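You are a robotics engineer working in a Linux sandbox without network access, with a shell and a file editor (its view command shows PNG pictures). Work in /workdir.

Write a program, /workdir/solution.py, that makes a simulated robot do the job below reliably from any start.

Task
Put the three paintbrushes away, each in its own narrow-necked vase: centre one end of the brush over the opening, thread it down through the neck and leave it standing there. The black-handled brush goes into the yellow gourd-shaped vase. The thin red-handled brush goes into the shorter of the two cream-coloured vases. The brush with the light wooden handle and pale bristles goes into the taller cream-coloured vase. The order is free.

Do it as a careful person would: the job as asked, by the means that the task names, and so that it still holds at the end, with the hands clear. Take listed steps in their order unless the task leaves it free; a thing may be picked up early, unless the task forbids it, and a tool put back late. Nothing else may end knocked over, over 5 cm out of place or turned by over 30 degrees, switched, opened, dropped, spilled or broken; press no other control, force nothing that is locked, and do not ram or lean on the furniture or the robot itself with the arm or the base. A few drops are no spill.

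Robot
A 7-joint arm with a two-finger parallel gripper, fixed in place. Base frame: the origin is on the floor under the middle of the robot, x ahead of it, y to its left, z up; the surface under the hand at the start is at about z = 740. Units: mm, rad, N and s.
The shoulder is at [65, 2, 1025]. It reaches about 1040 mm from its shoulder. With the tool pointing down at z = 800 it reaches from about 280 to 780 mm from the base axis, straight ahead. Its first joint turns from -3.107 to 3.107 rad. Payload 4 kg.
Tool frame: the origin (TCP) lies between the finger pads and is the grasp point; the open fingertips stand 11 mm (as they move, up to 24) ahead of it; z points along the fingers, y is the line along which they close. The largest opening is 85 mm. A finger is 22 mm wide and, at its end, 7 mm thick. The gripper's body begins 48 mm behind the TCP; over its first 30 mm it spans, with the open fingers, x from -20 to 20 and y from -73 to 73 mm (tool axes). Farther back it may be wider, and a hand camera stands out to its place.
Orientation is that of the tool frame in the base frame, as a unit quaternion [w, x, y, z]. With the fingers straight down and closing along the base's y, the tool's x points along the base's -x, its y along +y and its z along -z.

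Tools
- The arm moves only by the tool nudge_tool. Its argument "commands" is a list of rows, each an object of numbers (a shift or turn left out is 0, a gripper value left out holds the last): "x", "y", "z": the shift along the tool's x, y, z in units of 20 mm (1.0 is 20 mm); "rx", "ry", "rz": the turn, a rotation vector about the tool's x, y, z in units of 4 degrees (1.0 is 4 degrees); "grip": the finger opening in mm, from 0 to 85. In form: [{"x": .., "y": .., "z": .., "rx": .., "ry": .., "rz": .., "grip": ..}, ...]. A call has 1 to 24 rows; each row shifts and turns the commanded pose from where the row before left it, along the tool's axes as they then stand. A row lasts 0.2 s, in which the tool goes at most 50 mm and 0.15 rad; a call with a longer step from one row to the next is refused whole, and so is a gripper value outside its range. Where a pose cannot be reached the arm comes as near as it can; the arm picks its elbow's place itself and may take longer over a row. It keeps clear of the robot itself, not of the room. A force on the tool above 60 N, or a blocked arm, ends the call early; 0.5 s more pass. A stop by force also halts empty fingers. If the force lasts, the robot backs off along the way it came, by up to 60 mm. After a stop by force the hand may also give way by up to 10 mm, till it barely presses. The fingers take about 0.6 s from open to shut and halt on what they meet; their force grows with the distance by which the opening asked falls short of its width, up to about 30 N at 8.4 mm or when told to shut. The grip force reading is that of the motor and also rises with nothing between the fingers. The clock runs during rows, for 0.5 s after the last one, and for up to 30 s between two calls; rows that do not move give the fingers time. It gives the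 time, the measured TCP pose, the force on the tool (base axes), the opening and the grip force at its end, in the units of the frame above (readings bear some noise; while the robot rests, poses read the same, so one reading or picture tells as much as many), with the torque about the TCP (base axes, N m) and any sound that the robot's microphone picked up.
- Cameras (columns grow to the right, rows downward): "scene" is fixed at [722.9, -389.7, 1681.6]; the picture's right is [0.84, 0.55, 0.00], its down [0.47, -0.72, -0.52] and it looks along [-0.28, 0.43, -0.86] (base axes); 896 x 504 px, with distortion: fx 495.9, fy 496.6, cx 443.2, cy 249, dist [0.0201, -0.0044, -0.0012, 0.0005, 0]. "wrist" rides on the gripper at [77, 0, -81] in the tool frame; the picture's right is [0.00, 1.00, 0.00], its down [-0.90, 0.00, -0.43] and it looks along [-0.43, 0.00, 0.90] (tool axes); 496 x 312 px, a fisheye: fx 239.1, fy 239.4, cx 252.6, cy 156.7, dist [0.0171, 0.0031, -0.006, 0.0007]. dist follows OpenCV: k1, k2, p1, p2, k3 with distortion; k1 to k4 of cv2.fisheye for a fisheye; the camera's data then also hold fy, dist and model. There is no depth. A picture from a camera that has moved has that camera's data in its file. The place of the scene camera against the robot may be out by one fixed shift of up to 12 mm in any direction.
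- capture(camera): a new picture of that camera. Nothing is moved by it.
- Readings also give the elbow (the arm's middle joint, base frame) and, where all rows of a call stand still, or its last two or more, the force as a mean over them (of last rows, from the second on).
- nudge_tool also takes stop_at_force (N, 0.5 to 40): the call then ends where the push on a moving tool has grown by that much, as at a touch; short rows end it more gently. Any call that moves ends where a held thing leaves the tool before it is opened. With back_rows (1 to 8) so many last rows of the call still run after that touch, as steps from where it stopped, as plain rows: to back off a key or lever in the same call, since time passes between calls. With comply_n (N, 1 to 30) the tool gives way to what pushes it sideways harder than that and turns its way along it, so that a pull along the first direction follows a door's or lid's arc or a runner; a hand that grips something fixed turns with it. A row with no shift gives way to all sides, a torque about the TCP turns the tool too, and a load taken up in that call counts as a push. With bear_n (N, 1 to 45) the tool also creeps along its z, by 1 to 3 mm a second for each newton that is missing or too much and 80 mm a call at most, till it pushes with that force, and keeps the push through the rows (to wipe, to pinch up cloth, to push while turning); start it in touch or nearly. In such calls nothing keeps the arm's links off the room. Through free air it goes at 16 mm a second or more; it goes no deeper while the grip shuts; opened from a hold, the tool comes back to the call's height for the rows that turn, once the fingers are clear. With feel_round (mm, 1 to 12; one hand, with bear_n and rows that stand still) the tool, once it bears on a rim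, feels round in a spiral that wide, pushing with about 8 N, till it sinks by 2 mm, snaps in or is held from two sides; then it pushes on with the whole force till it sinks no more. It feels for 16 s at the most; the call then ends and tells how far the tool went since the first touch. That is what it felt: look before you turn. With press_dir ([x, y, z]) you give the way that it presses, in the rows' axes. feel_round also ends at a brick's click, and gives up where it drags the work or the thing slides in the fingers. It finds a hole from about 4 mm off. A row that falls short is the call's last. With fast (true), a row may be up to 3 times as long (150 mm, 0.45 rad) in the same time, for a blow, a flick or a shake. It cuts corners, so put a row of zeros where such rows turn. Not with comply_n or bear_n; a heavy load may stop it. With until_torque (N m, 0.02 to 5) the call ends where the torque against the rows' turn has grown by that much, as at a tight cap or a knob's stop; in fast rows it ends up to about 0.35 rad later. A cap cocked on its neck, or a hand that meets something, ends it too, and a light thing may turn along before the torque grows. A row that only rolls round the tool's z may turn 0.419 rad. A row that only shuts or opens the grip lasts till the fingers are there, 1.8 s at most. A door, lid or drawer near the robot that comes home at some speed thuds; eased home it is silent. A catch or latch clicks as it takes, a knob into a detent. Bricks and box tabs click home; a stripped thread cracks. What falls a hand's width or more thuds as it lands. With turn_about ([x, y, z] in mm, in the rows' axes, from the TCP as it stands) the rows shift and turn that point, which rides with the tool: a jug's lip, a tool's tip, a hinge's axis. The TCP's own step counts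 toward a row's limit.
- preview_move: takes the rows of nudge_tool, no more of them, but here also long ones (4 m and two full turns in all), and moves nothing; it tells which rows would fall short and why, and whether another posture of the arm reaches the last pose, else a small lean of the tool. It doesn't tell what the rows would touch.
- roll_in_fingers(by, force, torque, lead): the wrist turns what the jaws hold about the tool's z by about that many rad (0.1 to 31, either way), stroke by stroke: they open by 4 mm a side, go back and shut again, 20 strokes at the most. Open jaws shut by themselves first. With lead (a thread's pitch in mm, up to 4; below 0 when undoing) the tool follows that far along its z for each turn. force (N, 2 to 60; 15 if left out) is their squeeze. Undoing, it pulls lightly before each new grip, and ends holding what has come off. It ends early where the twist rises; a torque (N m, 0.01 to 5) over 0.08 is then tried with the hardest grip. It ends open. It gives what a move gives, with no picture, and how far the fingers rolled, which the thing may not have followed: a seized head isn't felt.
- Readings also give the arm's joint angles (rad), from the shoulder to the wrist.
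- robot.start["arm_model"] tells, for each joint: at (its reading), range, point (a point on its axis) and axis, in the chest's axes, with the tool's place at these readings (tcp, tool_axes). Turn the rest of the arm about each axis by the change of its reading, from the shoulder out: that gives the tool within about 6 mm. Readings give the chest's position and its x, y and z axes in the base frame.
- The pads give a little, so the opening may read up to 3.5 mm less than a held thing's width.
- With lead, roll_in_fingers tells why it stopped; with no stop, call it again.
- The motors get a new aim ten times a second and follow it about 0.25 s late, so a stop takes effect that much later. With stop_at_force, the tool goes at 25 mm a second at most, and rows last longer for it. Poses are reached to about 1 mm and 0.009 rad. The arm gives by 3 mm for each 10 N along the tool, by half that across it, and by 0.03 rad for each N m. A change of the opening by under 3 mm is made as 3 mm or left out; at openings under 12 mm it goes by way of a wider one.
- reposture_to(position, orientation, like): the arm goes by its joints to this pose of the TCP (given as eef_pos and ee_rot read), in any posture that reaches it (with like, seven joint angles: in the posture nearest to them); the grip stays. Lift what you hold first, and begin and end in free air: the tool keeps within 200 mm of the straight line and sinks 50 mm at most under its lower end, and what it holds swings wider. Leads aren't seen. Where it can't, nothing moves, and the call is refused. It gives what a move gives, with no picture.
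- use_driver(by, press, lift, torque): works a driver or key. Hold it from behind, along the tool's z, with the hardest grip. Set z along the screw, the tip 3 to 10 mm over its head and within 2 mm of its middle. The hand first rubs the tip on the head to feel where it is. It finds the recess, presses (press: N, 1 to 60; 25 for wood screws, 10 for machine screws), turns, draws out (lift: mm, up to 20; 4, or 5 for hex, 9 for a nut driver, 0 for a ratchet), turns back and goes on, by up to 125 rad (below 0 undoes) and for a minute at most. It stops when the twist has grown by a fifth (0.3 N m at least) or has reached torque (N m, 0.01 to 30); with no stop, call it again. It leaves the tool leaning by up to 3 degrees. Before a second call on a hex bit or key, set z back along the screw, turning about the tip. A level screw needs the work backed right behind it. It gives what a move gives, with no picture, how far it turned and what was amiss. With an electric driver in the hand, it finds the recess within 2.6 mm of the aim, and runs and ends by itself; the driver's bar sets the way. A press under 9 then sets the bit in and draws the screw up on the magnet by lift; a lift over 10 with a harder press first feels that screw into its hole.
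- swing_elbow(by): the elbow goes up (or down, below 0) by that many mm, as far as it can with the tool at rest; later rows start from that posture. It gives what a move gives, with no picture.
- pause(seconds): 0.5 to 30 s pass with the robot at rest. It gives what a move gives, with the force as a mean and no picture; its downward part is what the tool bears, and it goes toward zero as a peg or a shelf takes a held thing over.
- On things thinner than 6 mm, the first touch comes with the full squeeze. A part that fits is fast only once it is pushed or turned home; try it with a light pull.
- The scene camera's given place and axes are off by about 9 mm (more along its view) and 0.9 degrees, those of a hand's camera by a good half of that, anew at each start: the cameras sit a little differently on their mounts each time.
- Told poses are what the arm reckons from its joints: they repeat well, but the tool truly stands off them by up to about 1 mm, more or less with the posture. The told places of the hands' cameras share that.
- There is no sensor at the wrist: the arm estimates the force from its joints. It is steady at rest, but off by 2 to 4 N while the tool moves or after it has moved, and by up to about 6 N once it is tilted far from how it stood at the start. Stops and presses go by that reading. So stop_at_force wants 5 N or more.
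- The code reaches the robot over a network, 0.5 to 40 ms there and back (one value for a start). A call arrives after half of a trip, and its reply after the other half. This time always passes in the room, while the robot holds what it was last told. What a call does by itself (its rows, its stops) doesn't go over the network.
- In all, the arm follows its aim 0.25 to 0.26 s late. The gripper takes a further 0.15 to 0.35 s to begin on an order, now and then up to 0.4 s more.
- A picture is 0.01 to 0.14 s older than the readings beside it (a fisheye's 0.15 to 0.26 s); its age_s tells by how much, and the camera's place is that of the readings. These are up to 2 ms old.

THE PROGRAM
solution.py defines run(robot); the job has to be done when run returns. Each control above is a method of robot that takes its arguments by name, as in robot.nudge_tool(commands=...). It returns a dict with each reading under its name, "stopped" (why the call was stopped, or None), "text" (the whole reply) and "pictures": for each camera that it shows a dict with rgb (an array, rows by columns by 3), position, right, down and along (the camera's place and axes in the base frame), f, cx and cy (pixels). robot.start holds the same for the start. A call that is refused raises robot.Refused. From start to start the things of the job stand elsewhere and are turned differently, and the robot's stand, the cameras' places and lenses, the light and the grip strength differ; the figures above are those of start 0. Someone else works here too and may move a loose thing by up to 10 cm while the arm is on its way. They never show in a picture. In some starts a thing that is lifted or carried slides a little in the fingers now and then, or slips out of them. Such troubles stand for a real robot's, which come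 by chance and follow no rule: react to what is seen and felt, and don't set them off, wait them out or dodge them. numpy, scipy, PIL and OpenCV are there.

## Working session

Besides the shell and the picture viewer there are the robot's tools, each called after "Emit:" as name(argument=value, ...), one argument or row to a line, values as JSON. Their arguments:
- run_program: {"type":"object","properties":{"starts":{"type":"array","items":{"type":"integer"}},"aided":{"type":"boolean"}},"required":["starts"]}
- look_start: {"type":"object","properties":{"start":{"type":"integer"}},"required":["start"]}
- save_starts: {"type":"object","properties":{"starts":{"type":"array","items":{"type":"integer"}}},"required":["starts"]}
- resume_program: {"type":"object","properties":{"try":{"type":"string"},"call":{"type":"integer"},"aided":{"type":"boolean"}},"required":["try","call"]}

Start 0 reads:
time_s: 0.0
eef_pos: [373.3, 51.9, 1196.7]
ee_rot: [0.001, 0.001, 1.0, 0.0]
contact_force: [0.0, 0.0, 0.0]
ft_torque: [0.0, 0.0, 0.0]
gripper_width: 85.1
finger_force: 0.1
joint angles: [2.03, -0.4, 1.276, 1.382, 0.398, 1.857, 2.482]
elbow: [139.0, -136.9, 1415.0]
chest position: [-0.0, -0.0, 1024.9]
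chest axes: [[1.0, -0.0002, 0.0], [0.0002, 1.0, 0.0], [0.0, 0.0, 1.0]]
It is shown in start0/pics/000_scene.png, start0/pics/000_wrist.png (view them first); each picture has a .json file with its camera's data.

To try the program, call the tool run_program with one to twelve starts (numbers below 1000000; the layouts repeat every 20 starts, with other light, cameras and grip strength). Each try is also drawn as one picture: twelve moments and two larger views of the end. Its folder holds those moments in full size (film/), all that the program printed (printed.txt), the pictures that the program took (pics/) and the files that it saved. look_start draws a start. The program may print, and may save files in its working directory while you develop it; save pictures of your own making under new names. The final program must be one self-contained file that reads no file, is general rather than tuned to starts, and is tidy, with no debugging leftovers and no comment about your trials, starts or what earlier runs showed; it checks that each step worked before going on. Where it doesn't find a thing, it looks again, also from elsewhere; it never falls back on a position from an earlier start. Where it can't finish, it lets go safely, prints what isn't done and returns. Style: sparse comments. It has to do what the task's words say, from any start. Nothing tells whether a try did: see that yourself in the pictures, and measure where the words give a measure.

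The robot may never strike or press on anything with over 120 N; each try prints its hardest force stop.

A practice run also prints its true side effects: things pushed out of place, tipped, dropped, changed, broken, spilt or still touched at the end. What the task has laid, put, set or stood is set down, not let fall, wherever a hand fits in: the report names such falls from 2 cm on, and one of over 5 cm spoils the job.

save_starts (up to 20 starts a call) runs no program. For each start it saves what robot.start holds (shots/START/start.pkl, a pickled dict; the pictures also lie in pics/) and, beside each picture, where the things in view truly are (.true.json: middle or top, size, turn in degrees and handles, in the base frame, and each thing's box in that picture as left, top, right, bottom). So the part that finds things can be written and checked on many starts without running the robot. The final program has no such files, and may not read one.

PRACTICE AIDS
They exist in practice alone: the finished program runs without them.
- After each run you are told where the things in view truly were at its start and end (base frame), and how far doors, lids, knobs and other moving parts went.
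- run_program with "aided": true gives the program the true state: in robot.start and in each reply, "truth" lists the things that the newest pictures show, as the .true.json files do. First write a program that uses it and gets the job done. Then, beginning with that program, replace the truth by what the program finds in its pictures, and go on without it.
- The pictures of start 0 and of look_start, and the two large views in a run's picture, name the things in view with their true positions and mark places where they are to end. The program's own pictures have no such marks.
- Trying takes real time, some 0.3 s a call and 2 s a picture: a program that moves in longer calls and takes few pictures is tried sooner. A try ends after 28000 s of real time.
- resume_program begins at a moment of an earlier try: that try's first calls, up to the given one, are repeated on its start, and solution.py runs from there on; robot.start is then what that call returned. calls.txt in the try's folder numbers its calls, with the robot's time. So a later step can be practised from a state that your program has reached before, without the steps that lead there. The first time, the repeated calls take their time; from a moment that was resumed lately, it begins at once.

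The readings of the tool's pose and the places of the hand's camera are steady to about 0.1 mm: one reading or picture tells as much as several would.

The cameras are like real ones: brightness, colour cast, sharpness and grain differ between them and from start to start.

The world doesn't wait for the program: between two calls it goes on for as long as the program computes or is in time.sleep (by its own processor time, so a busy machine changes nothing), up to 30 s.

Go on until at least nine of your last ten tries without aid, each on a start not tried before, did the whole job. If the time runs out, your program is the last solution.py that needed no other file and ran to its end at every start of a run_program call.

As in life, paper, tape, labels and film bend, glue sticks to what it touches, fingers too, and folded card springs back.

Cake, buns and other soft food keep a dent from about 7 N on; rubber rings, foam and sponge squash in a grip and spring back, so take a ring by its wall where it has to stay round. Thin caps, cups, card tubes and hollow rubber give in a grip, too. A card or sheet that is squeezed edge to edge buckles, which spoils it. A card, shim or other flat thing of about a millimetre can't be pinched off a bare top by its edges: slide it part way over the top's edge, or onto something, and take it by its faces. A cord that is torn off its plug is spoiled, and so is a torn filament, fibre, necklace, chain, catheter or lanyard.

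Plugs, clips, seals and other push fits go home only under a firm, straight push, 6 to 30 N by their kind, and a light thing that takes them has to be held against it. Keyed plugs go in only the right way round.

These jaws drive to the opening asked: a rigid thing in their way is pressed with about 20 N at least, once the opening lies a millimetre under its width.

```bash
cd /workdir; ls -laR . | head -50; cat start0/pics/*.json; nproc; free -g; python3 -c "import cv2, scipy, numpy; print(cv2.__version__, scipy.__version__, numpy.__version__)"; pip list 2>/dev/null
```

```text
.:
total 16
drwxr-xr-x  4 agent agent 4096 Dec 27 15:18 .
drwxr-xr-x 22 root  root  4096 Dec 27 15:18 ..
drwxr-xr-x  2 agent agent 4096 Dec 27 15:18 pics
drwxr-xr-x  3 agent agent 4096 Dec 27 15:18 start0

./pics:
total 8
drwxr-xr-x 2 agent agent 4096 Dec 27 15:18 .
drwxr-xr-x 4 agent agent 4096 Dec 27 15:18 ..

./start0:
total 12
drwxr-xr-x 3 agent agent 4096 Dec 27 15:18 .
drwxr-xr-x 4 agent agent 4096 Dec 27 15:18 ..
drwxr-xr-x 2 agent agent 4096 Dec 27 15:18 pics

./start0/pics:
total 920
drwxr-xr-x 2 agent agent   4096 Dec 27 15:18 .
drwxr-xr-x 3 agent agent   4096 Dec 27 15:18 ..
-rw-r--r-- 1 agent agent    275 Jan  1  1970 000_scene.json
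-rw-r--r-- 1 agent agent 676931 Jan  1  1970 000_scene.png
-rw-r--r-- 1 agent agent    268 Jan  1  1970 000_wrist.json
-rw-r--r-- 1 agent agent 242381 Jan  1  1970 000_wrist.png
{"position": [722.9, -389.7, 1681.6], "right": [0.8363, 0.5483, 0.0], "down": [0.4692, -0.7156, -0.5175], "along": [-0.2838, 0.4328, -0.8557], "f": 495.9, "cx": 443.2, "cy": 249.0, "fy": 496.6, "dist": [0.0201, -0.0044, -0.0012, 0.0005, 0], "model": "radial", "age_s": 0.076}{"position": [296.6, 51.9, 1278.1], "right": [0.003, 1.0, -0.0022], "down": [0.9018, -0.0017, 0.4322], "along": [0.4322, -0.0033, -0.9018], "f": 239.1, "cx": 252.6, "cy": 156.7, "fy": 239.4, "dist": [0.0171, 0.0031, -0.006, 0.0007], "model": "fisheye", "age_s": 0.187}2
               total        used        free      shared  buff/cache   available
Mem:               3           0           3           0           0           3
Swap:              0           0           0
4.12.0 1.16.1 2.3.5
```

View /workdir/start0/pics/000_scene.png

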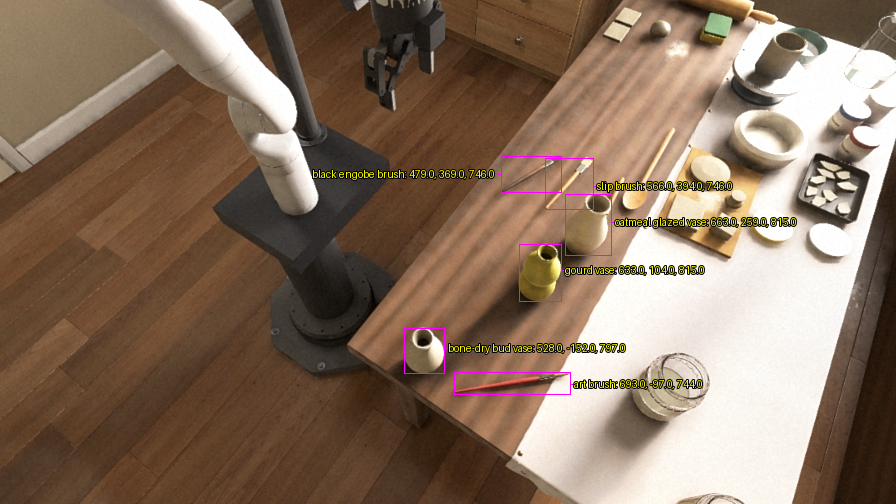

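View /workdir/start0/pics/000_wrist.png

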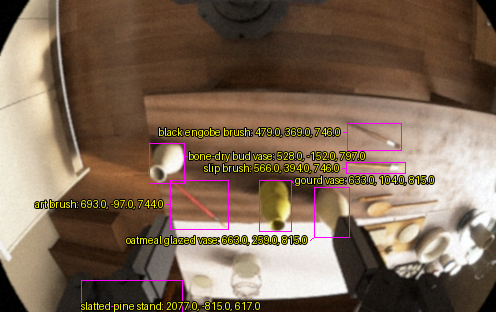

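Emit:
save_starts(
  starts=[0,1,2,3,4,5,6,7,8,9,10,11,12,13,14,15,16,17,18,19],
)

```text
shots/0: start.pkl, pics/000_scene.true.json, pics/000_wrist.true.json
shots/1: start.pkl, pics/000_scene.true.json, pics/000_wrist.true.json
shots/2: start.pkl, pics/000_scene.true.json, pics/000_wrist.true.json
shots/3: start.pkl, pics/000_scene.true.json, pics/000_wrist.true.json
shots/4: start.pkl, pics/000_scene.true.json, pics/000_wrist.true.json
shots/5: start.pkl, pics/000_scene.true.json, pics/000_wrist.true.json
shots/6: start.pkl, pics/000_scene.true.json, pics/000_wrist.true.json
shots/7: start.pkl, pics/000_scene.true.json, pics/000_wrist.true.json
shots/8: start.pkl, pics/000_scene.true.json, pics/000_wrist.true.json
shots/9: start.pkl, pics/000_scene.true.json, pics/000_wrist.true.json
shots/10: start.pkl, pics/000_scene.true.json, pics/000_wrist.true.json
shots/11: start.pkl, pics/000_scene.true.json, pics/000_wrist.true.json
shots/12: start.pkl, pics/000_scene.true.json, pics/000_wrist.true.json
shots/13: start.pkl, pics/000_scene.true.json, pics/000_wrist.true.json
shots/14: start.pkl, pics/000_scene.true.json, pics/000_wrist.true.json
shots/15: start.pkl, pics/000_scene.true.json, pics/000_wrist.true.json
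shots/16: start.pkl, pics/000_scene.true.json, pics/000_wrist.true.json
shots/17: start.pkl, pics/000_scene.true.json, pics/000_wrist.true.json
shots/18: start.pkl, pics/000_scene.true.json, pics/000_wrist.true.json
shots/19: start.pkl, pics/000_scene.true.json, pics/000_wrist.true.json
```

```bash
cd /workdir; ls -R shots/0; cat shots/0/pics/000_scene.true.json; echo; python3 -c "
import pickle
d=pickle.load(open('shots/0/start.pkl','rb'))
for k,v in d.items():
    if k=='pictures':
        for c,p in v.items():
            print(c,{a:(b if a!='rgb' else b.shape) for a,b in p.items()})
    else: print(k,v)
"
```

```text
shots/0:
pics
start.pkl

shots/0/pics:
000_scene.json
000_scene.png
000_scene.true.json
000_wrist.json
000_wrist.png
000_wrist.true.json
{"time_s": 0.0, "things": [{"name": "black engobe brush", "centre": [479.0, 369.0, 746.0], "size": [190.0, 12.0, 12.0], "yaw": 70.0, "tilt": 2, "foot_top_z": [737.0, 755.0], "box": [501, 156, 561, 192]}, {"name": "gourd vase", "centre": [633.0, 104.0, 815.0], "size": [75.0, 73.0, 151.0], "yaw": -32.0, "tilt": 0, "foot_top_z": [739.0, 890.0], "box": [519, 244, 561, 301]}, {"name": "slatted pine stand", "centre": [2077.0, -815.0, 617.0], "size": [360.0, 435.0, 593.0], "yaw": -90.0, "tilt": 0, "foot_top_z": [320.0, 913.0]}, {"name": "art brush", "centre": [693.0, -97.0, 744.0], "size": [225.0, 9.0, 10.0], "yaw": 43.0, "tilt": 0, "foot_top_z": [739.0, 749.0], "box": [454, 372, 570, 394]}, {"name": "bone-dry bud vase", "centre": [528.0, -152.0, 797.0], "size": [74.0, 72.0, 116.0], "yaw": 154.0, "tilt": 0, "foot_top_z": [739.0, 855.0], "box": [404, 328, 444, 373]}, {"name": "slip brush", "centre": [566.0, 394.0, 746.0], "size": [200.0, 18.0, 12.0], "yaw": 85.0, "tilt": 2, "foot_top_z": [737.0, 755.0], "box": [545, 158, 593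, 209]}, {"name": "oatmeal glazed vase", "centre": [663.0, 259.0, 815.0], "size": [86.0, 84.0, 151.0], "yaw": 86.0, "tilt": 0, "foot_top_z": [739.0, 890.0], "box": [565, 194, 611, 255]}]}
stopped None
text time_s: 0.0
eef_pos: [373.3, 51.9, 1196.7]
ee_rot: [0.001, 0.001, 1.0, 0.0]
contact_force: [0.0, 0.0, 0.0]
ft_torque: [0.0, 0.0, 0.0]
gripper_width: 85.1
finger_force: 0.1
joint angles: [2.03, -0.4, 1.276, 1.382, 0.398, 1.857, 2.482]
elbow: [139.0, -136.9, 1415.0]
chest position: [-0.0, -0.0, 1024.9]
chest axes: [[1.0, -0.0002, 0.0], [0.0002, 1.0, 0.0], [0.0, 0.0, 1.0]]
time_s 0.0
eef_pos [373.3, 51.9, 1196.7]
ee_rot [0.001, 0.001, 1.0, 0.0]
contact_force [0.0, 0.0, 0.0]
ft_torque [0.0, 0.0, 0.0]
gripper_width 85.1
finger_force 0.1
joint angles [2.03, -0.4, 1.276, 1.382, 0.398, 1.857, 2.482]
elbow [139.0, -136.9, 1415.0]
chest position [-0.0, -0.0, 1024.9]
chest axes [[1.0, -0.0002, 0.0], [0.0002, 1.0, 0.0], [0.0, 0.0, 1.0]]
scene {'position': array([ 722.9, -389.7, 1681.6]), 'right': array([0.8363, 0.5483, 0.    ]), 'down': array([ 0.4692, -0.7156, -0.5175]), 'along': array([-0.2838,  0.4328, -0.8557]), 'f': 495.9, 'cx': 443.2, 'cy': 249.0, 'fy': 496.6, 'dist': array([ 0.0201, -0.0044, -0.0012,  0.0005,  0.    ]), 'model': 'radial', 'age_s': 0.076, 'rgb': (504, 896, 3)}
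wrist {'position': array([ 296.6,   51.9, 1278.1]), 'right': array([ 0.003 ,  1.    , -0.0022]), 'down': array([ 0.9018, -0.0017,  0.4322]), 'along': array([ 0.4322, -0.0033, -0.9018]), 'f': 239.1, 'cx': 252.6, 'cy': 156.7, 'fy': 239.4, 'dist': array([ 0.0171,  0.0031, -0.006 ,  0.0007]), 'model': 'fisheye', 'age_s': 0.187, 'rgb': (312, 496, 3)}
arm_model {'at': [2.02912, -0.39881, 1.27514, 1.38317, 0.39811, 1.85633, 2.48099], 'range': [[-3.05433, 3.05433], [-2.19911, 2.19911], [-3.05433, 3.05433], [0.03491, 2.53073], [-3.05433, 3.05433], [-2.04204, 2.04204], [-3.05433, 3.05433]], 'point': [[60.0, 0.0, -128.4], [64.8, 2.4, 0.0], [106.7, -68.1, 193.9], [138.7, -137.1, 390.1], [292.6, -10.5, 451.5], [372.8, 51.9, 481.4], [372.9, 52.1, 314.0]], 'axis': [[0.0, 0.0, 1.0], [-0.8968, -0.4425, 0.0], [-0.1719, 0.3483, -0.9215], [-0.6513, 0.6616, 0.3715], [-0.7582, -0.5874, -0.2831], [-0.6124, 0.7906, -0.0004], [-0.0014, -0.0006, 1.0]], 'slides': [False, False, False, False, False, False, False], 'tcp': [373.1, 52.2, 171.9], 'tool_axes': [[-1.0, 0.0015, -0.0014], [0.0015, 1.0, 0.0006], [0.0014, 0.0006, -1.0]]}
```

```bash
cd /workdir; python3 -c "
import json,pickle
for s in range(20):
    d=pickle.load(open(f'shots/{s}/start.pkl','rb'))
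    print('---',s,d['eef_pos'],d['ee_rot'],d['pictures']['scene']['position'],d['pictures']['scene']['along'], d['pictures']['scene']['f'], d['pictures']['wrist']['f'], d['chest position'])
    t={x['name']:x for c in ('wrist','scene') for x in json.load(open(f'shots/{s}/pics/000_{c}.true.json'))['things']}
    for n in sorted(t):
        x=t[n]
        print('  ',n,x['centre'],x['size'],x['yaw'],x['tilt'],x['foot_top_z'],x.get('box'))
"
python3 -c "
import cv2,numpy as np
for k in range(5):
    ims=[cv2.imread(f'/workdir/shots/{s}/pics/000_scene.png') for s in range(4*k,4*k+4)]
    cv2.imwrite(f'/workdir/m{k}.png',np.vstack([np.hstack(ims[:2]),np.hstack(ims[2:])]))
"
```

```text
--- 0 [373.3, 51.9, 1196.7] [0.001, 0.001, 1.0, 0.0] [ 722.9 -389.7 1681.6] [-0.2838  0.4328 -0.8557] 495.9 239.1 [-0.0, -0.0, 1024.9]
   art brush [693.0, -97.0, 744.0] [225.0, 9.0, 10.0] 43.0 0 [739.0, 749.0] [454, 372, 570, 394]
   black engobe brush [479.0, 369.0, 746.0] [190.0, 12.0, 12.0] 70.0 2 [737.0, 755.0] [501, 156, 561, 192]
   bone-dry bud vase [528.0, -152.0, 797.0] [74.0, 72.0, 116.0] 154.0 0 [739.0, 855.0] [404, 328, 444, 373]
   gourd vase [633.0, 104.0, 815.0] [75.0, 73.0, 151.0] -32.0 0 [739.0, 890.0] [519, 244, 561, 301]
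   oatmeal glazed vase [663.0, 259.0, 815.0] [86.0, 84.0, 151.0] 86.0 0 [739.0, 890.0] [565, 194, 611, 255]
   slatted pine stand [2077.0, -815.0, 617.0] [360.0, 435.0, 593.0] -90.0 0 [320.0, 913.0] None
   slip brush [566.0, 394.0, 746.0] [200.0, 18.0, 12.0] 85.0 2 [737.0, 755.0] [545, 158, 593, 209]
--- 1 [405.1, -217.6, 1122.4] [0.0, 0.0, 1.0, 0.0] [ 957.5  590.5 1747.7] [-0.5141 -0.4139 -0.7513] 535.7 239.1 [0.0, 0.1, 1024.8]
   art brush [488.0, 40.0, 744.0] [225.0, 9.0, 10.0] 45.0 0 [739.0, 749.0] [374, 273, 379, 354]
   black engobe brush [455.0, 180.0, 746.0] [190.0, 12.0, 12.0] 3.0 2 [737.0, 755.0] [404, 304, 458, 367]
   bone-dry bud vase [388.0, -152.0, 797.0] [74.0, 72.0, 116.0] 88.0 0 [739.0, 855.0] [330, 209, 361, 255]
   gourd vase [705.0, -5.0, 815.0] [75.0, 73.0, 151.0] -154.0 1 [739.0, 892.0] [260, 320, 304, 381]
   oatmeal glazed vase [707.0, 274.0, 815.0] [86.0, 84.0, 151.0] -145.0 1 [739.0, 892.0] [361, 401, 409, 468]
   slatted pine stand [2027.0, -815.0, 617.0] [360.0, 435.0, 593.0] -90.0 0 [320.0, 913.0] None
   slip brush [486.0, 576.0, 746.0] [200.0, 18.0, 12.0] 127.0 2 [737.0, 755.0] [535, 454, 645, 466]
--- 2 [202.9, 316.8, 1144.1] [0.0, 0.0, 1.0, 0.0] [ 951.5  -15.2 1720. ] [-0.5549  0.0789 -0.8282] 563.1 239.1 [-0.0, 0.1, 1024.6]
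   art brush [341.0, -98.0, 744.0] [225.0, 9.0, 10.0] -86.0 0 [739.0, 749.0] [305, 256, 416, 277]
   black engobe brush [473.0, 279.0, 746.0] [190.0, 12.0, 12.0] -168.0 2 [737.0, 755.0] [537, 260, 586, 341]
   bone-dry bud vase [642.0, -209.0, 797.0] [74.0, 72.0, 116.0] 121.0 0 [739.0, 855.0] [279, 389, 327, 441]
   gourd vase [566.0, 181.0, 815.0] [75.0, 73.0, 151.0] -46.0 0 [739.0, 890.0] [502, 304, 549, 367]
   oatmeal glazed vase [518.0, 66.0, 815.0] [86.0, 84.0, 151.0] 172.0 0 [739.0, 890.0] [432, 284, 480, 351]
   slatted pine stand [2027.0, -865.0, 617.0] [360.0, 435.0, 593.0] -90.0 0 [320.0, 913.0] None
   slip brush [496.0, 449.0, 746.0] [200.0, 18.0, 12.0] -128.0 2 [737.0, 755.0] [599, 274, 703, 321]
--- 3 [329.1, -181.7, 1208.9] [0.0, 0.0, 1.0, 0.0] [ 919.1   38.6 1642.4] [-0.5847 -0.0329 -0.8106] 614.1 239.1 [-0.1, -0.1, 1024.9]
   art brush [428.0, -67.0, 744.0] [225.0, 9.0, 10.0] -70.0 0 [739.0, 749.0] [336, 315, 471, 346]
   black engobe brush [424.0, 97.0, 746.0] [190.0, 12.0, 12.0] 166.0 2 [737.0, 755.0] [489, 287, 522, 385]
   bone-dry bud vase [613.0, -174.0, 797.0] [74.0, 72.0, 116.0] 134.0 0 [739.0, 855.0] [288, 394, 341, 456]
   gourd vase [633.0, 26.0, 815.0] [75.0, 73.0, 151.0] 32.0 0 [739.0, 890.0] [427, 410, 482, 484]
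   oatmeal glazed vase [590.0, 195.0, 815.0] [86.0, 84.0, 151.0] 152.0 0 [739.0, 890.0] [545, 382, 611, 462]
   slatted pine stand [1977.0, -815.0, 617.0] [360.0, 435.0, 593.0] -90.0 0 [320.0, 913.0] None
   slip brush [453.0, 272.0, 746.0] [200.0, 18.0, 12.0] 124.0 2 [737.0, 755.0] [565, 327, 667, 388]
--- 4 [459.7, -9.1, 1114.8] [0.001, 0.001, 1.0, 0.001] [ 920.3 -390.5 1477.2] [-0.4816  0.5316 -0.6968] 521.7 239.1 [-0.1, -0.0, 1024.8]
   art brush [509.0, -72.0, 744.0] [225.0, 9.0, 10.0] -12.0 0 [739.0, 749.0] [354, 302, 425, 394]
   black engobe brush [467.0, 80.0, 746.0] [190.0, 12.0, 12.0] -90.0 2 [737.0, 755.0] [391, 262, 452, 314]
   bone-dry bud vase [691.0, -124.0, 798.0] [74.0, 72.0, 116.0] -156.0 1 [739.0, 856.0] [421, 385, 473, 456]
   gourd vase [562.0, 54.0, 815.0] [75.0, 73.0, 151.0] 19.0 0 [739.0, 890.0] [438, 251, 484, 331]
   oatmeal glazed vase [692.0, 193.0, 815.0] [86.0, 84.0, 151.0] -55.0 1 [739.0, 891.0] [546, 242, 599, 327]
   slatted pine stand [2027.0, -815.0, 617.0] [360.0, 435.0, 593.0] -90.0 0 [320.0, 913.0] None
   slip brush [461.0, 355.0, 746.0] [200.0, 18.0, 12.0] -29.0 2 [737.0, 755.0] [497, 181, 540, 243]
--- 5 [463.8, 97.4, 1128.5] [0.0, 0.0, 1.0, 0.0] [ 969.3 -291.2 1568.9] [-0.5325  0.3991 -0.7464] 493.0 239.1 [-0.1, 0.1, 1024.8]
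   art brush [514.0, -28.0, 744.0] [225.0, 9.0, 10.0] 57.0 0 [739.0, 749.0] [349, 324, 466, 335]
   black engobe brush [497.0, 166.0, 746.0] [190.0, 12.0, 12.0] -124.0 2 [737.0, 755.0] [434, 272, 523, 281]
   bone-dry bud vase [700.0, -134.0, 798.0] [74.0, 72.0, 116.0] -171.0 1 [739.0, 856.0] [394, 397, 441, 457]
   gourd vase [657.0, 80.0, 815.0] [75.0, 73.0, 151.0] 144.0 0 [739.0, 890.0] [480, 297, 523, 366]
   oatmeal glazed vase [598.0, 323.0, 815.0] [86.0, 84.0, 151.0] -99.0 0 [739.0, 890.0] [549, 213, 594, 284]
   slatted pine stand [2027.0, -765.0, 617.0] [360.0, 435.0, 593.0] -90.0 0 [320.0, 913.0] None
   slip brush [483.0, 554.0, 746.0] [200.0, 18.0, 12.0] 163.0 2 [737.0, 755.0] [574, 172, 623, 224]
--- 6 [259.9, 272.9, 1192.5] [0.001, 0.0, 1.0, 0.0] [1046.   810.9 1525.6] [-0.5506 -0.5747 -0.6055] 527.5 239.1 [-0.0, 0.0, 1024.8]
   art brush [644.0, -63.0, 744.0] [225.0, 9.0, 10.0] 10.0 0 [739.0, 749.0] [268, 252, 344, 303]
   black engobe brush [612.0, 45.0, 746.0] [190.0, 12.0, 12.0] 171.0 2 [737.0, 755.0] [306, 285, 359, 308]
   bone-dry bud vase [474.0, -178.0, 797.0] [74.0, 72.0, 116.0] -160.0 0 [739.0, 855.0] [324, 184, 354, 233]
   gourd vase [613.0, 163.0, 815.0] [75.0, 73.0, 151.0] 13.0 0 [739.0, 890.0] [359, 259, 395, 329]
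   oatmeal glazed vase [650.0, 270.0, 815.0] [86.0, 84.0, 151.0] -90.0 0 [739.0, 890.0] [375, 292, 421, 371]
   slatted pine stand [2027.0, -815.0, 617.0] [360.0, 435.0, 593.0] -90.0 0 [320.0, 913.0] None
   slip brush [537.0, 581.0, 746.0] [200.0, 18.0, 12.0] -70.0 2 [737.0, 755.0] [511, 399, 629, 448]
--- 7 [363.3, 100.2, 1163.2] [0.001, 0.001, 1.0, 0.002] [ 504.  -459.6 1603.1] [-0.1189  0.6549 -0.7463] 590.3 239.1 [0.1, -0.2, 1024.8]
   art brush [483.0, 47.0, 744.0] [225.0, 9.0, 10.0] 12.0 0 [739.0, 749.0] [416, 354, 553, 360]
   black engobe brush [450.0, 271.0, 746.0] [190.0, 12.0, 12.0] 84.0 2 [737.0, 755.0] [470, 218, 497, 290]
   bone-dry bud vase [459.0, -93.0, 797.0] [74.0, 72.0, 116.0] 158.0 0 [739.0, 855.0] [430, 388, 481, 453]
   gourd vase [533.0, 235.0, 815.0] [75.0, 73.0, 151.0] -133.0 0 [739.0, 890.0] [506, 211, 552, 286]
   oatmeal glazed vase [663.0, 152.0, 815.0] [86.0, 84.0, 151.0] 16.0 0 [739.0, 890.0] [575, 256, 632, 339]
   slatted pine stand [2027.0, -765.0, 617.0] [360.0, 435.0, 593.0] -90.0 0 [320.0, 913.0] None
   slip brush [416.0, 543.0, 746.0] [200.0, 18.0, 12.0] 82.0 2 [737.0, 755.0] [471, 131, 502, 187]
--- 8 [402.5, 222.3, 1179.1] [0.0, 0.0, 1.0, 0.0] [1024.1 -548.9 1403.4] [-0.6216  0.528  -0.5787] 449.4 239.1 [0.0, -0.1, 1024.8]
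   art brush [677.0, -194.0, 744.0] [225.0, 9.0, 10.0] 122.0 0 [739.0, 750.0] [457, 345, 490, 454]
   black engobe brush [433.0, 39.0, 746.0] [190.0, 12.0, 12.0] -138.0 2 [737.0, 755.0] [435, 269, 498, 276]
   bone-dry bud vase [549.0, -224.0, 797.0] [74.0, 72.0, 116.0] 65.0 0 [739.0, 855.0] [395, 308, 436, 371]
   gourd vase [590.0, -31.0, 815.0] [75.0, 73.0, 151.0] 61.0 0 [739.0, 890.0] [486, 260, 525, 333]
   oatmeal glazed vase [442.0, 199.0, 815.0] [86.0, 84.0, 151.0] -171.0 0 [739.0, 890.0] [508, 192, 544, 257]
   slatted pine stand [2027.0, -865.0, 617.0] [360.0, 435.0, 593.0] -90.0 0 [320.0, 913.0] None
   slip brush [550.0, 184.0, 746.0] [200.0, 18.0, 12.0] -83.0 2 [737.0, 755.0] [527, 250, 577, 294]
--- 9 [396.5, -232.6, 1182.7] [0.0, 0.0, 1.0, 0.0] [ 745.3  623.2 1481.2] [-0.3462 -0.6772 -0.6493] 486.9 239.1 [0.0, -0.2, 1024.8]
   art brush [421.0, -217.0, 744.0] [225.0, 9.0, 10.0] 33.0 0 [739.0, 749.0] [374, 207, 427, 257]
   black engobe brush [354.0, 1.0, 746.0] [190.0, 12.0, 12.0] -78.0 2 [737.0, 755.0] [442, 255, 502, 303]
   bone-dry bud vase [589.0, -138.0, 797.0] [74.0, 72.0, 116.0] 89.0 0 [739.0, 855.0] [326, 226, 361, 281]
   gourd vase [656.0, 90.0, 815.0] [75.0, 73.0, 151.0] 105.0 0 [739.0, 890.0] [323, 298, 370, 375]
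   oatmeal glazed vase [538.0, 49.0, 815.0] [86.0, 84.0, 151.0] -91.0 0 [739.0, 890.0] [378, 259, 423, 337]
   slatted pine stand [2027.0, -865.0, 617.0] [360.0, 435.0, 593.0] -90.0 0 [320.0, 913.0] None
   slip brush [487.0, 265.0, 746.0] [200.0, 18.0, 12.0] 109.0 2 [737.0, 755.0] [438, 363, 530, 445]
--- 10 [428.1, 233.2, 1153.0] [0.0, 0.0, 1.0, 0.001] [ 850.2 -472.2 1472.9] [-0.5479  0.519  -0.6561] 472.5 239.1 [-0.1, -0.0, 1024.7]
   art brush [390.0, -124.0, 744.0] [225.0, 9.0, 10.0] 41.0 0 [739.0, 749.0] [358, 330, 474, 338]
   black engobe brush [343.0, 200.0, 746.0] [190.0, 12.0, 12.0] 61.0 2 [737.0, 755.0] [467, 238, 540, 252]
   bone-dry bud vase [645.0, -168.0, 798.0] [74.0, 72.0, 116.0] -77.0 1 [739.0, 856.0] [479, 389, 528, 458]
   gourd vase [545.0, 87.0, 815.0] [75.0, 73.0, 151.0] 148.0 0 [739.0, 890.0] [530, 258, 574, 330]
   oatmeal glazed vase [459.0, 235.0, 815.0] [86.0, 84.0, 151.0] -102.0 0 [739.0, 890.0] [540, 203, 580, 270]
   slatted pine stand [1977.0, -815.0, 617.0] [360.0, 435.0, 593.0] -90.0 0 [320.0, 913.0] None
   slip brush [326.0, 548.0, 746.0] [200.0, 18.0, 12.0] -77.0 2 [737.0, 755.0] [567, 167, 598, 204]
--- 11 [405.5, -161.3, 1129.9] [-0.002, 0.003, 1.0, 0.001] [ 278.9  702.4 1436. ] [ 0.1475 -0.782  -0.6055] 514.5 239.1 [0.2, 0.2, 1024.8]
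   art brush [350.0, -92.0, 744.0] [225.0, 9.0, 10.0] 81.0 0 [739.0, 749.0] [475, 250, 506, 319]
   black engobe brush [529.0, 67.0, 746.0] [190.0, 12.0, 12.0] 170.0 2 [737.0, 755.0] [340, 310, 433, 342]
   bone-dry bud vase [522.0, -70.0, 797.0] [74.0, 72.0, 116.0] -153.0 0 [739.0, 855.0] [387, 228, 425, 288]
   gourd vase [688.0, 5.0, 815.0] [75.0, 73.0, 151.0] 155.0 1 [739.0, 891.0] [289, 226, 333, 302]
   oatmeal glazed vase [547.0, 219.0, 815.0] [86.0, 84.0, 151.0] 91.0 0 [739.0, 890.0] [315, 315, 372, 409]
   slatted pine stand [2027.0, -815.0, 617.0] [360.0, 435.0, 593.0] -90.0 0 [320.0, 913.0] [-17, 26, 170, 195]
   slip brush [520.0, 296.0, 746.0] [200.0, 18.0, 12.0] -177.0 2 [737.0, 755.0] [283, 424, 414, 451]
--- 12 [238.2, 290.9, 1139.7] [0.0, 0.0, 1.0, 0.0] [ 227.8 -450.6 1573.4] [ 0.2661  0.6108 -0.7457] 459.6 239.1 [-0.1, 0.1, 1024.9]
   art brush [411.0, -167.0, 744.0] [225.0, 9.0, 10.0] 158.0 0 [739.0, 749.0] [405, 417, 531, 423]
   black engobe brush [423.0, 270.0, 746.0] [190.0, 12.0, 12.0] 105.0 2 [737.0, 755.0] [372, 226, 418, 273]
   bone-dry bud vase [618.0, -131.0, 797.0] [74.0, 72.0, 116.0] 38.0 0 [739.0, 855.0] [540, 322, 580, 375]
   gourd vase [534.0, 42.0, 815.0] [75.0, 73.0, 151.0] 49.0 0 [739.0, 890.0] [462, 256, 499, 319]
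   oatmeal glazed vase [604.0, 233.0, 815.0] [86.0, 84.0, 151.0] 26.0 0 [739.0, 890.0] [453, 185, 489, 249]
   slatted pine stand [2027.0, -815.0, 617.0] [360.0, 435.0, 593.0] -90.0 0 [320.0, 913.0] None
   slip brush [353.0, 231.0, 746.0] [200.0, 18.0, 12.0] 81.0 2 [737.0, 755.0] [361, 238, 379, 304]
--- 13 [368.4, -78.9, 1177.1] [0.001, 0.0, 1.0, 0.0] [ 788.4  627.2 1442.6] [-0.3732 -0.7132 -0.5934] 607.3 239.1 [-0.0, 0.1, 1024.8]
   art brush [487.0, -182.0, 744.0] [225.0, 9.0, 10.0] -178.0 0 [739.0, 749.0] [335, 242, 447, 285]
   black engobe brush [402.0, 75.0, 746.0] [190.0, 12.0, 12.0] 40.0 2 [737.0, 755.0] [484, 298, 527, 385]
   bone-dry bud vase [699.0, -54.0, 798.0] [74.0, 72.0, 116.0] -123.0 1 [739.0, 856.0] [270, 286, 321, 363]
   gourd vase [619.0, 101.0, 815.0] [75.0, 73.0, 151.0] -68.0 0 [739.0, 890.0] [356, 319, 412, 419]
   oatmeal glazed vase [582.0, 231.0, 815.0] [86.0, 84.0, 151.0] -148.0 0 [739.0, 890.0] [418, 375, 489, 490]
   slatted pine stand [2027.0, -815.0, 617.0] [360.0, 435.0, 593.0] -90.0 0 [320.0, 913.0] None
   slip brush [404.0, 276.0, 746.0] [200.0, 18.0, 12.0] -21.0 2 [737.0, 755.0] [511, 427, 661, 452]
--- 14 [246.0, 284.6, 1187.9] [-0.001, 0.0, 1.0, -0.001] [ 495.2  887.1 1518. ] [-0.057  -0.7411 -0.669 ] 457.9 239.1 [-0.1, -0.0, 1024.7]
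   art brush [417.0, 6.0, 744.0] [225.0, 9.0, 10.0] -154.0 0 [739.0, 749.0] [411, 224, 487, 255]
   black engobe brush [557.0, 281.0, 746.0] [190.0, 12.0, 12.0] 90.0 2 [737.0, 755.0] [392, 293, 400, 367]
   bone-dry bud vase [451.0, -121.0, 797.0] [74.0, 72.0, 116.0] 156.0 0 [739.0, 855.0] [420, 171, 447, 217]
   gourd vase [664.0, 100.0, 815.0] [75.0, 73.0, 151.0] 139.0 0 [739.0, 890.0] [329, 217, 365, 275]
   oatmeal glazed vase [638.0, 228.0, 815.0] [86.0, 84.0, 151.0] -78.0 0 [739.0, 890.0] [334, 254, 376, 323]
   slatted pine stand [2027.0, -765.0, 617.0] [360.0, 435.0, 593.0] -90.0 0 [320.0, 913.0] [-18, 52, 120, 206]
   slip brush [482.0, 509.0, 746.0] [200.0, 18.0, 12.0] -160.0 2 [737.0, 755.0] [385, 403, 491, 453]
--- 15 [374.5, -36.5, 1176.0] [0.0, 0.0, 1.0, 0.0] [ 942.4   57.  1626.5] [-0.5979  0.1148 -0.7933] 642.4 239.1 [0.1, 0.0, 1024.8]
   art brush [469.0, -75.0, 744.0] [225.0, 9.0, 10.0] 0.0 0 [739.0, 749.0] [292, 315, 303, 449]
   black engobe brush [402.0, 173.0, 746.0] [190.0, 12.0, 12.0] -105.0 2 [737.0, 755.0] [390, 306, 507, 316]
   bone-dry bud vase [556.0, 13.0, 797.0] [74.0, 72.0, 116.0] -126.0 0 [739.0, 855.0] [332, 371, 386, 438]
   gourd vase [633.0, 133.0, 815.0] [75.0, 73.0, 151.0] 79.0 0 [739.0, 890.0] [427, 397, 483, 478]
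   oatmeal glazed vase [534.0, 210.0, 815.0] [86.0, 84.0, 151.0] -89.0 0 [739.0, 890.0] [463, 315, 523, 401]
   slatted pine stand [2027.0, -815.0, 617.0] [360.0, 435.0, 593.0] -90.0 0 [320.0, 913.0] None
   slip brush [468.0, 457.0, 746.0] [200.0, 18.0, 12.0] 110.0 2 [737.0, 755.0] [581, 287, 679, 345]
--- 16 [366.7, 87.2, 1137.7] [0.001, 0.001, 1.0, 0.001] [ 712.3  478.5 1666.6] [-0.3133 -0.4085 -0.8573] 536.1 239.1 [-0.1, -0.2, 1024.6]
   art brush [357.0, -170.0, 744.0] [225.0, 9.0, 10.0] 76.0 0 [739.0, 749.0] [365, 137, 401, 211]
   black engobe brush [440.0, 281.0, 746.0] [190.0, 12.0, 12.0] -116.0 2 [737.0, 755.0] [469, 303, 499, 402]
   bone-dry bud vase [625.0, 45.0, 797.0] [74.0, 72.0, 116.0] 152.0 0 [739.0, 855.0] [303, 275, 345, 325]
   gourd vase [494.0, -68.0, 815.0] [75.0, 73.0, 151.0] 65.0 0 [739.0, 890.0] [329, 184, 371, 247]
   oatmeal glazed vase [488.0, 129.0, 815.0] [86.0, 84.0, 151.0] 10.0 0 [739.0, 890.0] [388, 254, 436, 320]
   slatted pine stand [2027.0, -865.0, 617.0] [360.0, 435.0, 593.0] -90.0 0 [320.0, 913.0] None
   slip brush [557.0, 311.0, 746.0] [200.0, 18.0, 12.0] -78.0 2 [737.0, 755.0] [397, 363, 489, 444]
--- 17 [231.2, 297.2, 1205.6] [0.0, 0.0, 1.0, 0.0] [ 569.8 -555.  1530.6] [-0.1805  0.7087 -0.682 ] 468.9 239.1 [-0.0, -0.1, 1024.6]
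   art brush [600.0, -2.0, 744.0] [225.0, 9.0, 10.0] 171.0 0 [739.0, 750.0] [478, 337, 591, 377]
   black engobe brush [351.0, 131.0, 746.0] [190.0, 12.0, 12.0] 97.0 2 [737.0, 755.0] [419, 257, 434, 318]
   bone-dry bud vase [640.0, -174.0, 797.0] [74.0, 72.0, 116.0] 159.0 0 [739.0, 855.0] [526, 402, 573, 463]
   gourd vase [598.0, 130.0, 815.0] [75.0, 73.0, 151.0] -15.0 0 [739.0, 890.0] [521, 250, 562, 316]
   oatmeal glazed vase [597.0, 267.0, 815.0] [86.0, 84.0, 151.0] 65.0 0 [739.0, 890.0] [527, 206, 566, 265]
   slatted pine stand [2027.0, -815.0, 617.0] [360.0, 435.0, 593.0] -90.0 0 [320.0, 913.0] None
   slip brush [454.0, 377.0, 746.0] [200.0, 18.0, 12.0] -92.0 2 [737.0, 755.0] [478, 200, 498, 251]
--- 18 [454.2, -67.6, 1109.8] [-0.001, 0.001, 1.0, 0.0] [ 914.6  269.1 1707. ] [-0.5674 -0.163  -0.8071] 675.6 239.1 [0.1, 0.1, 1024.8]
   art brush [444.0, -74.0, 744.0] [225.0, 9.0, 10.0] -17.0 0 [739.0, 749.0] [259, 282, 350, 384]
   black engobe brush [344.0, 112.0, 746.0] [190.0, 12.0, 12.0] 137.0 2 [737.0, 755.0] [384, 281, 484, 332]
   bone-dry bud vase [406.0, -218.0, 797.0] [74.0, 72.0, 116.0] -78.0 0 [739.0, 855.0] [206, 241, 254, 305]
   gourd vase [619.0, 3.0, 815.0] [75.0, 73.0, 151.0] 132.0 0 [739.0, 890.0] [273, 388, 334, 467]
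   oatmeal glazed vase [523.0, 141.0, 815.0] [86.0, 84.0, 151.0] 115.0 0 [739.0, 890.0] [390, 347, 451, 430]
   slatted pine stand [1977.0, -865.0, 617.0] [360.0, 435.0, 593.0] -90.0 0 [320.0, 913.0] None
   slip brush [359.0, 463.0, 746.0] [200.0, 18.0, 12.0] -122.0 2 [737.0, 755.0] [596, 324, 703, 413]
--- 19 [313.3, 323.5, 1125.2] [-0.001, -0.001, 1.0, -0.002] [ 641.1  663.5 1724.4] [-0.1798 -0.5325 -0.8271] 445.5 239.1 [0.3, -0.0, 1025.0]
   art brush [357.0, 92.0, 744.0] [225.0, 9.0, 10.0] 98.0 0 [739.0, 749.0] [463, 222, 505, 287]
   black engobe brush [470.0, 48.0, 746.0] [190.0, 12.0, 12.0] -131.0 2 [737.0, 755.0] [421, 223, 453, 278]
   bone-dry bud vase [537.0, -156.0, 797.0] [74.0, 72.0, 116.0] 21.0 0 [739.0, 855.0] [378, 166, 405, 207]
   gourd vase [456.0, 225.0, 815.0] [75.0, 73.0, 151.0] 1.0 0 [739.0, 890.0] [449, 269, 481, 319]
   oatmeal glazed vase [703.0, 251.0, 815.0] [86.0, 84.0, 151.0] 67.0 1 [739.0, 891.0] [342, 308, 382, 360]
   slatted pine stand [2027.0, -815.0, 617.0] [360.0, 435.0, 593.0] -90.0 0 [320.0, 913.0] [-17, 131, 49, 218]
   slip brush [375.0, 495.0, 746.0] [200.0, 18.0, 12.0] -111.0 2 [737.0, 755.0] [534, 360, 546, 457]
```

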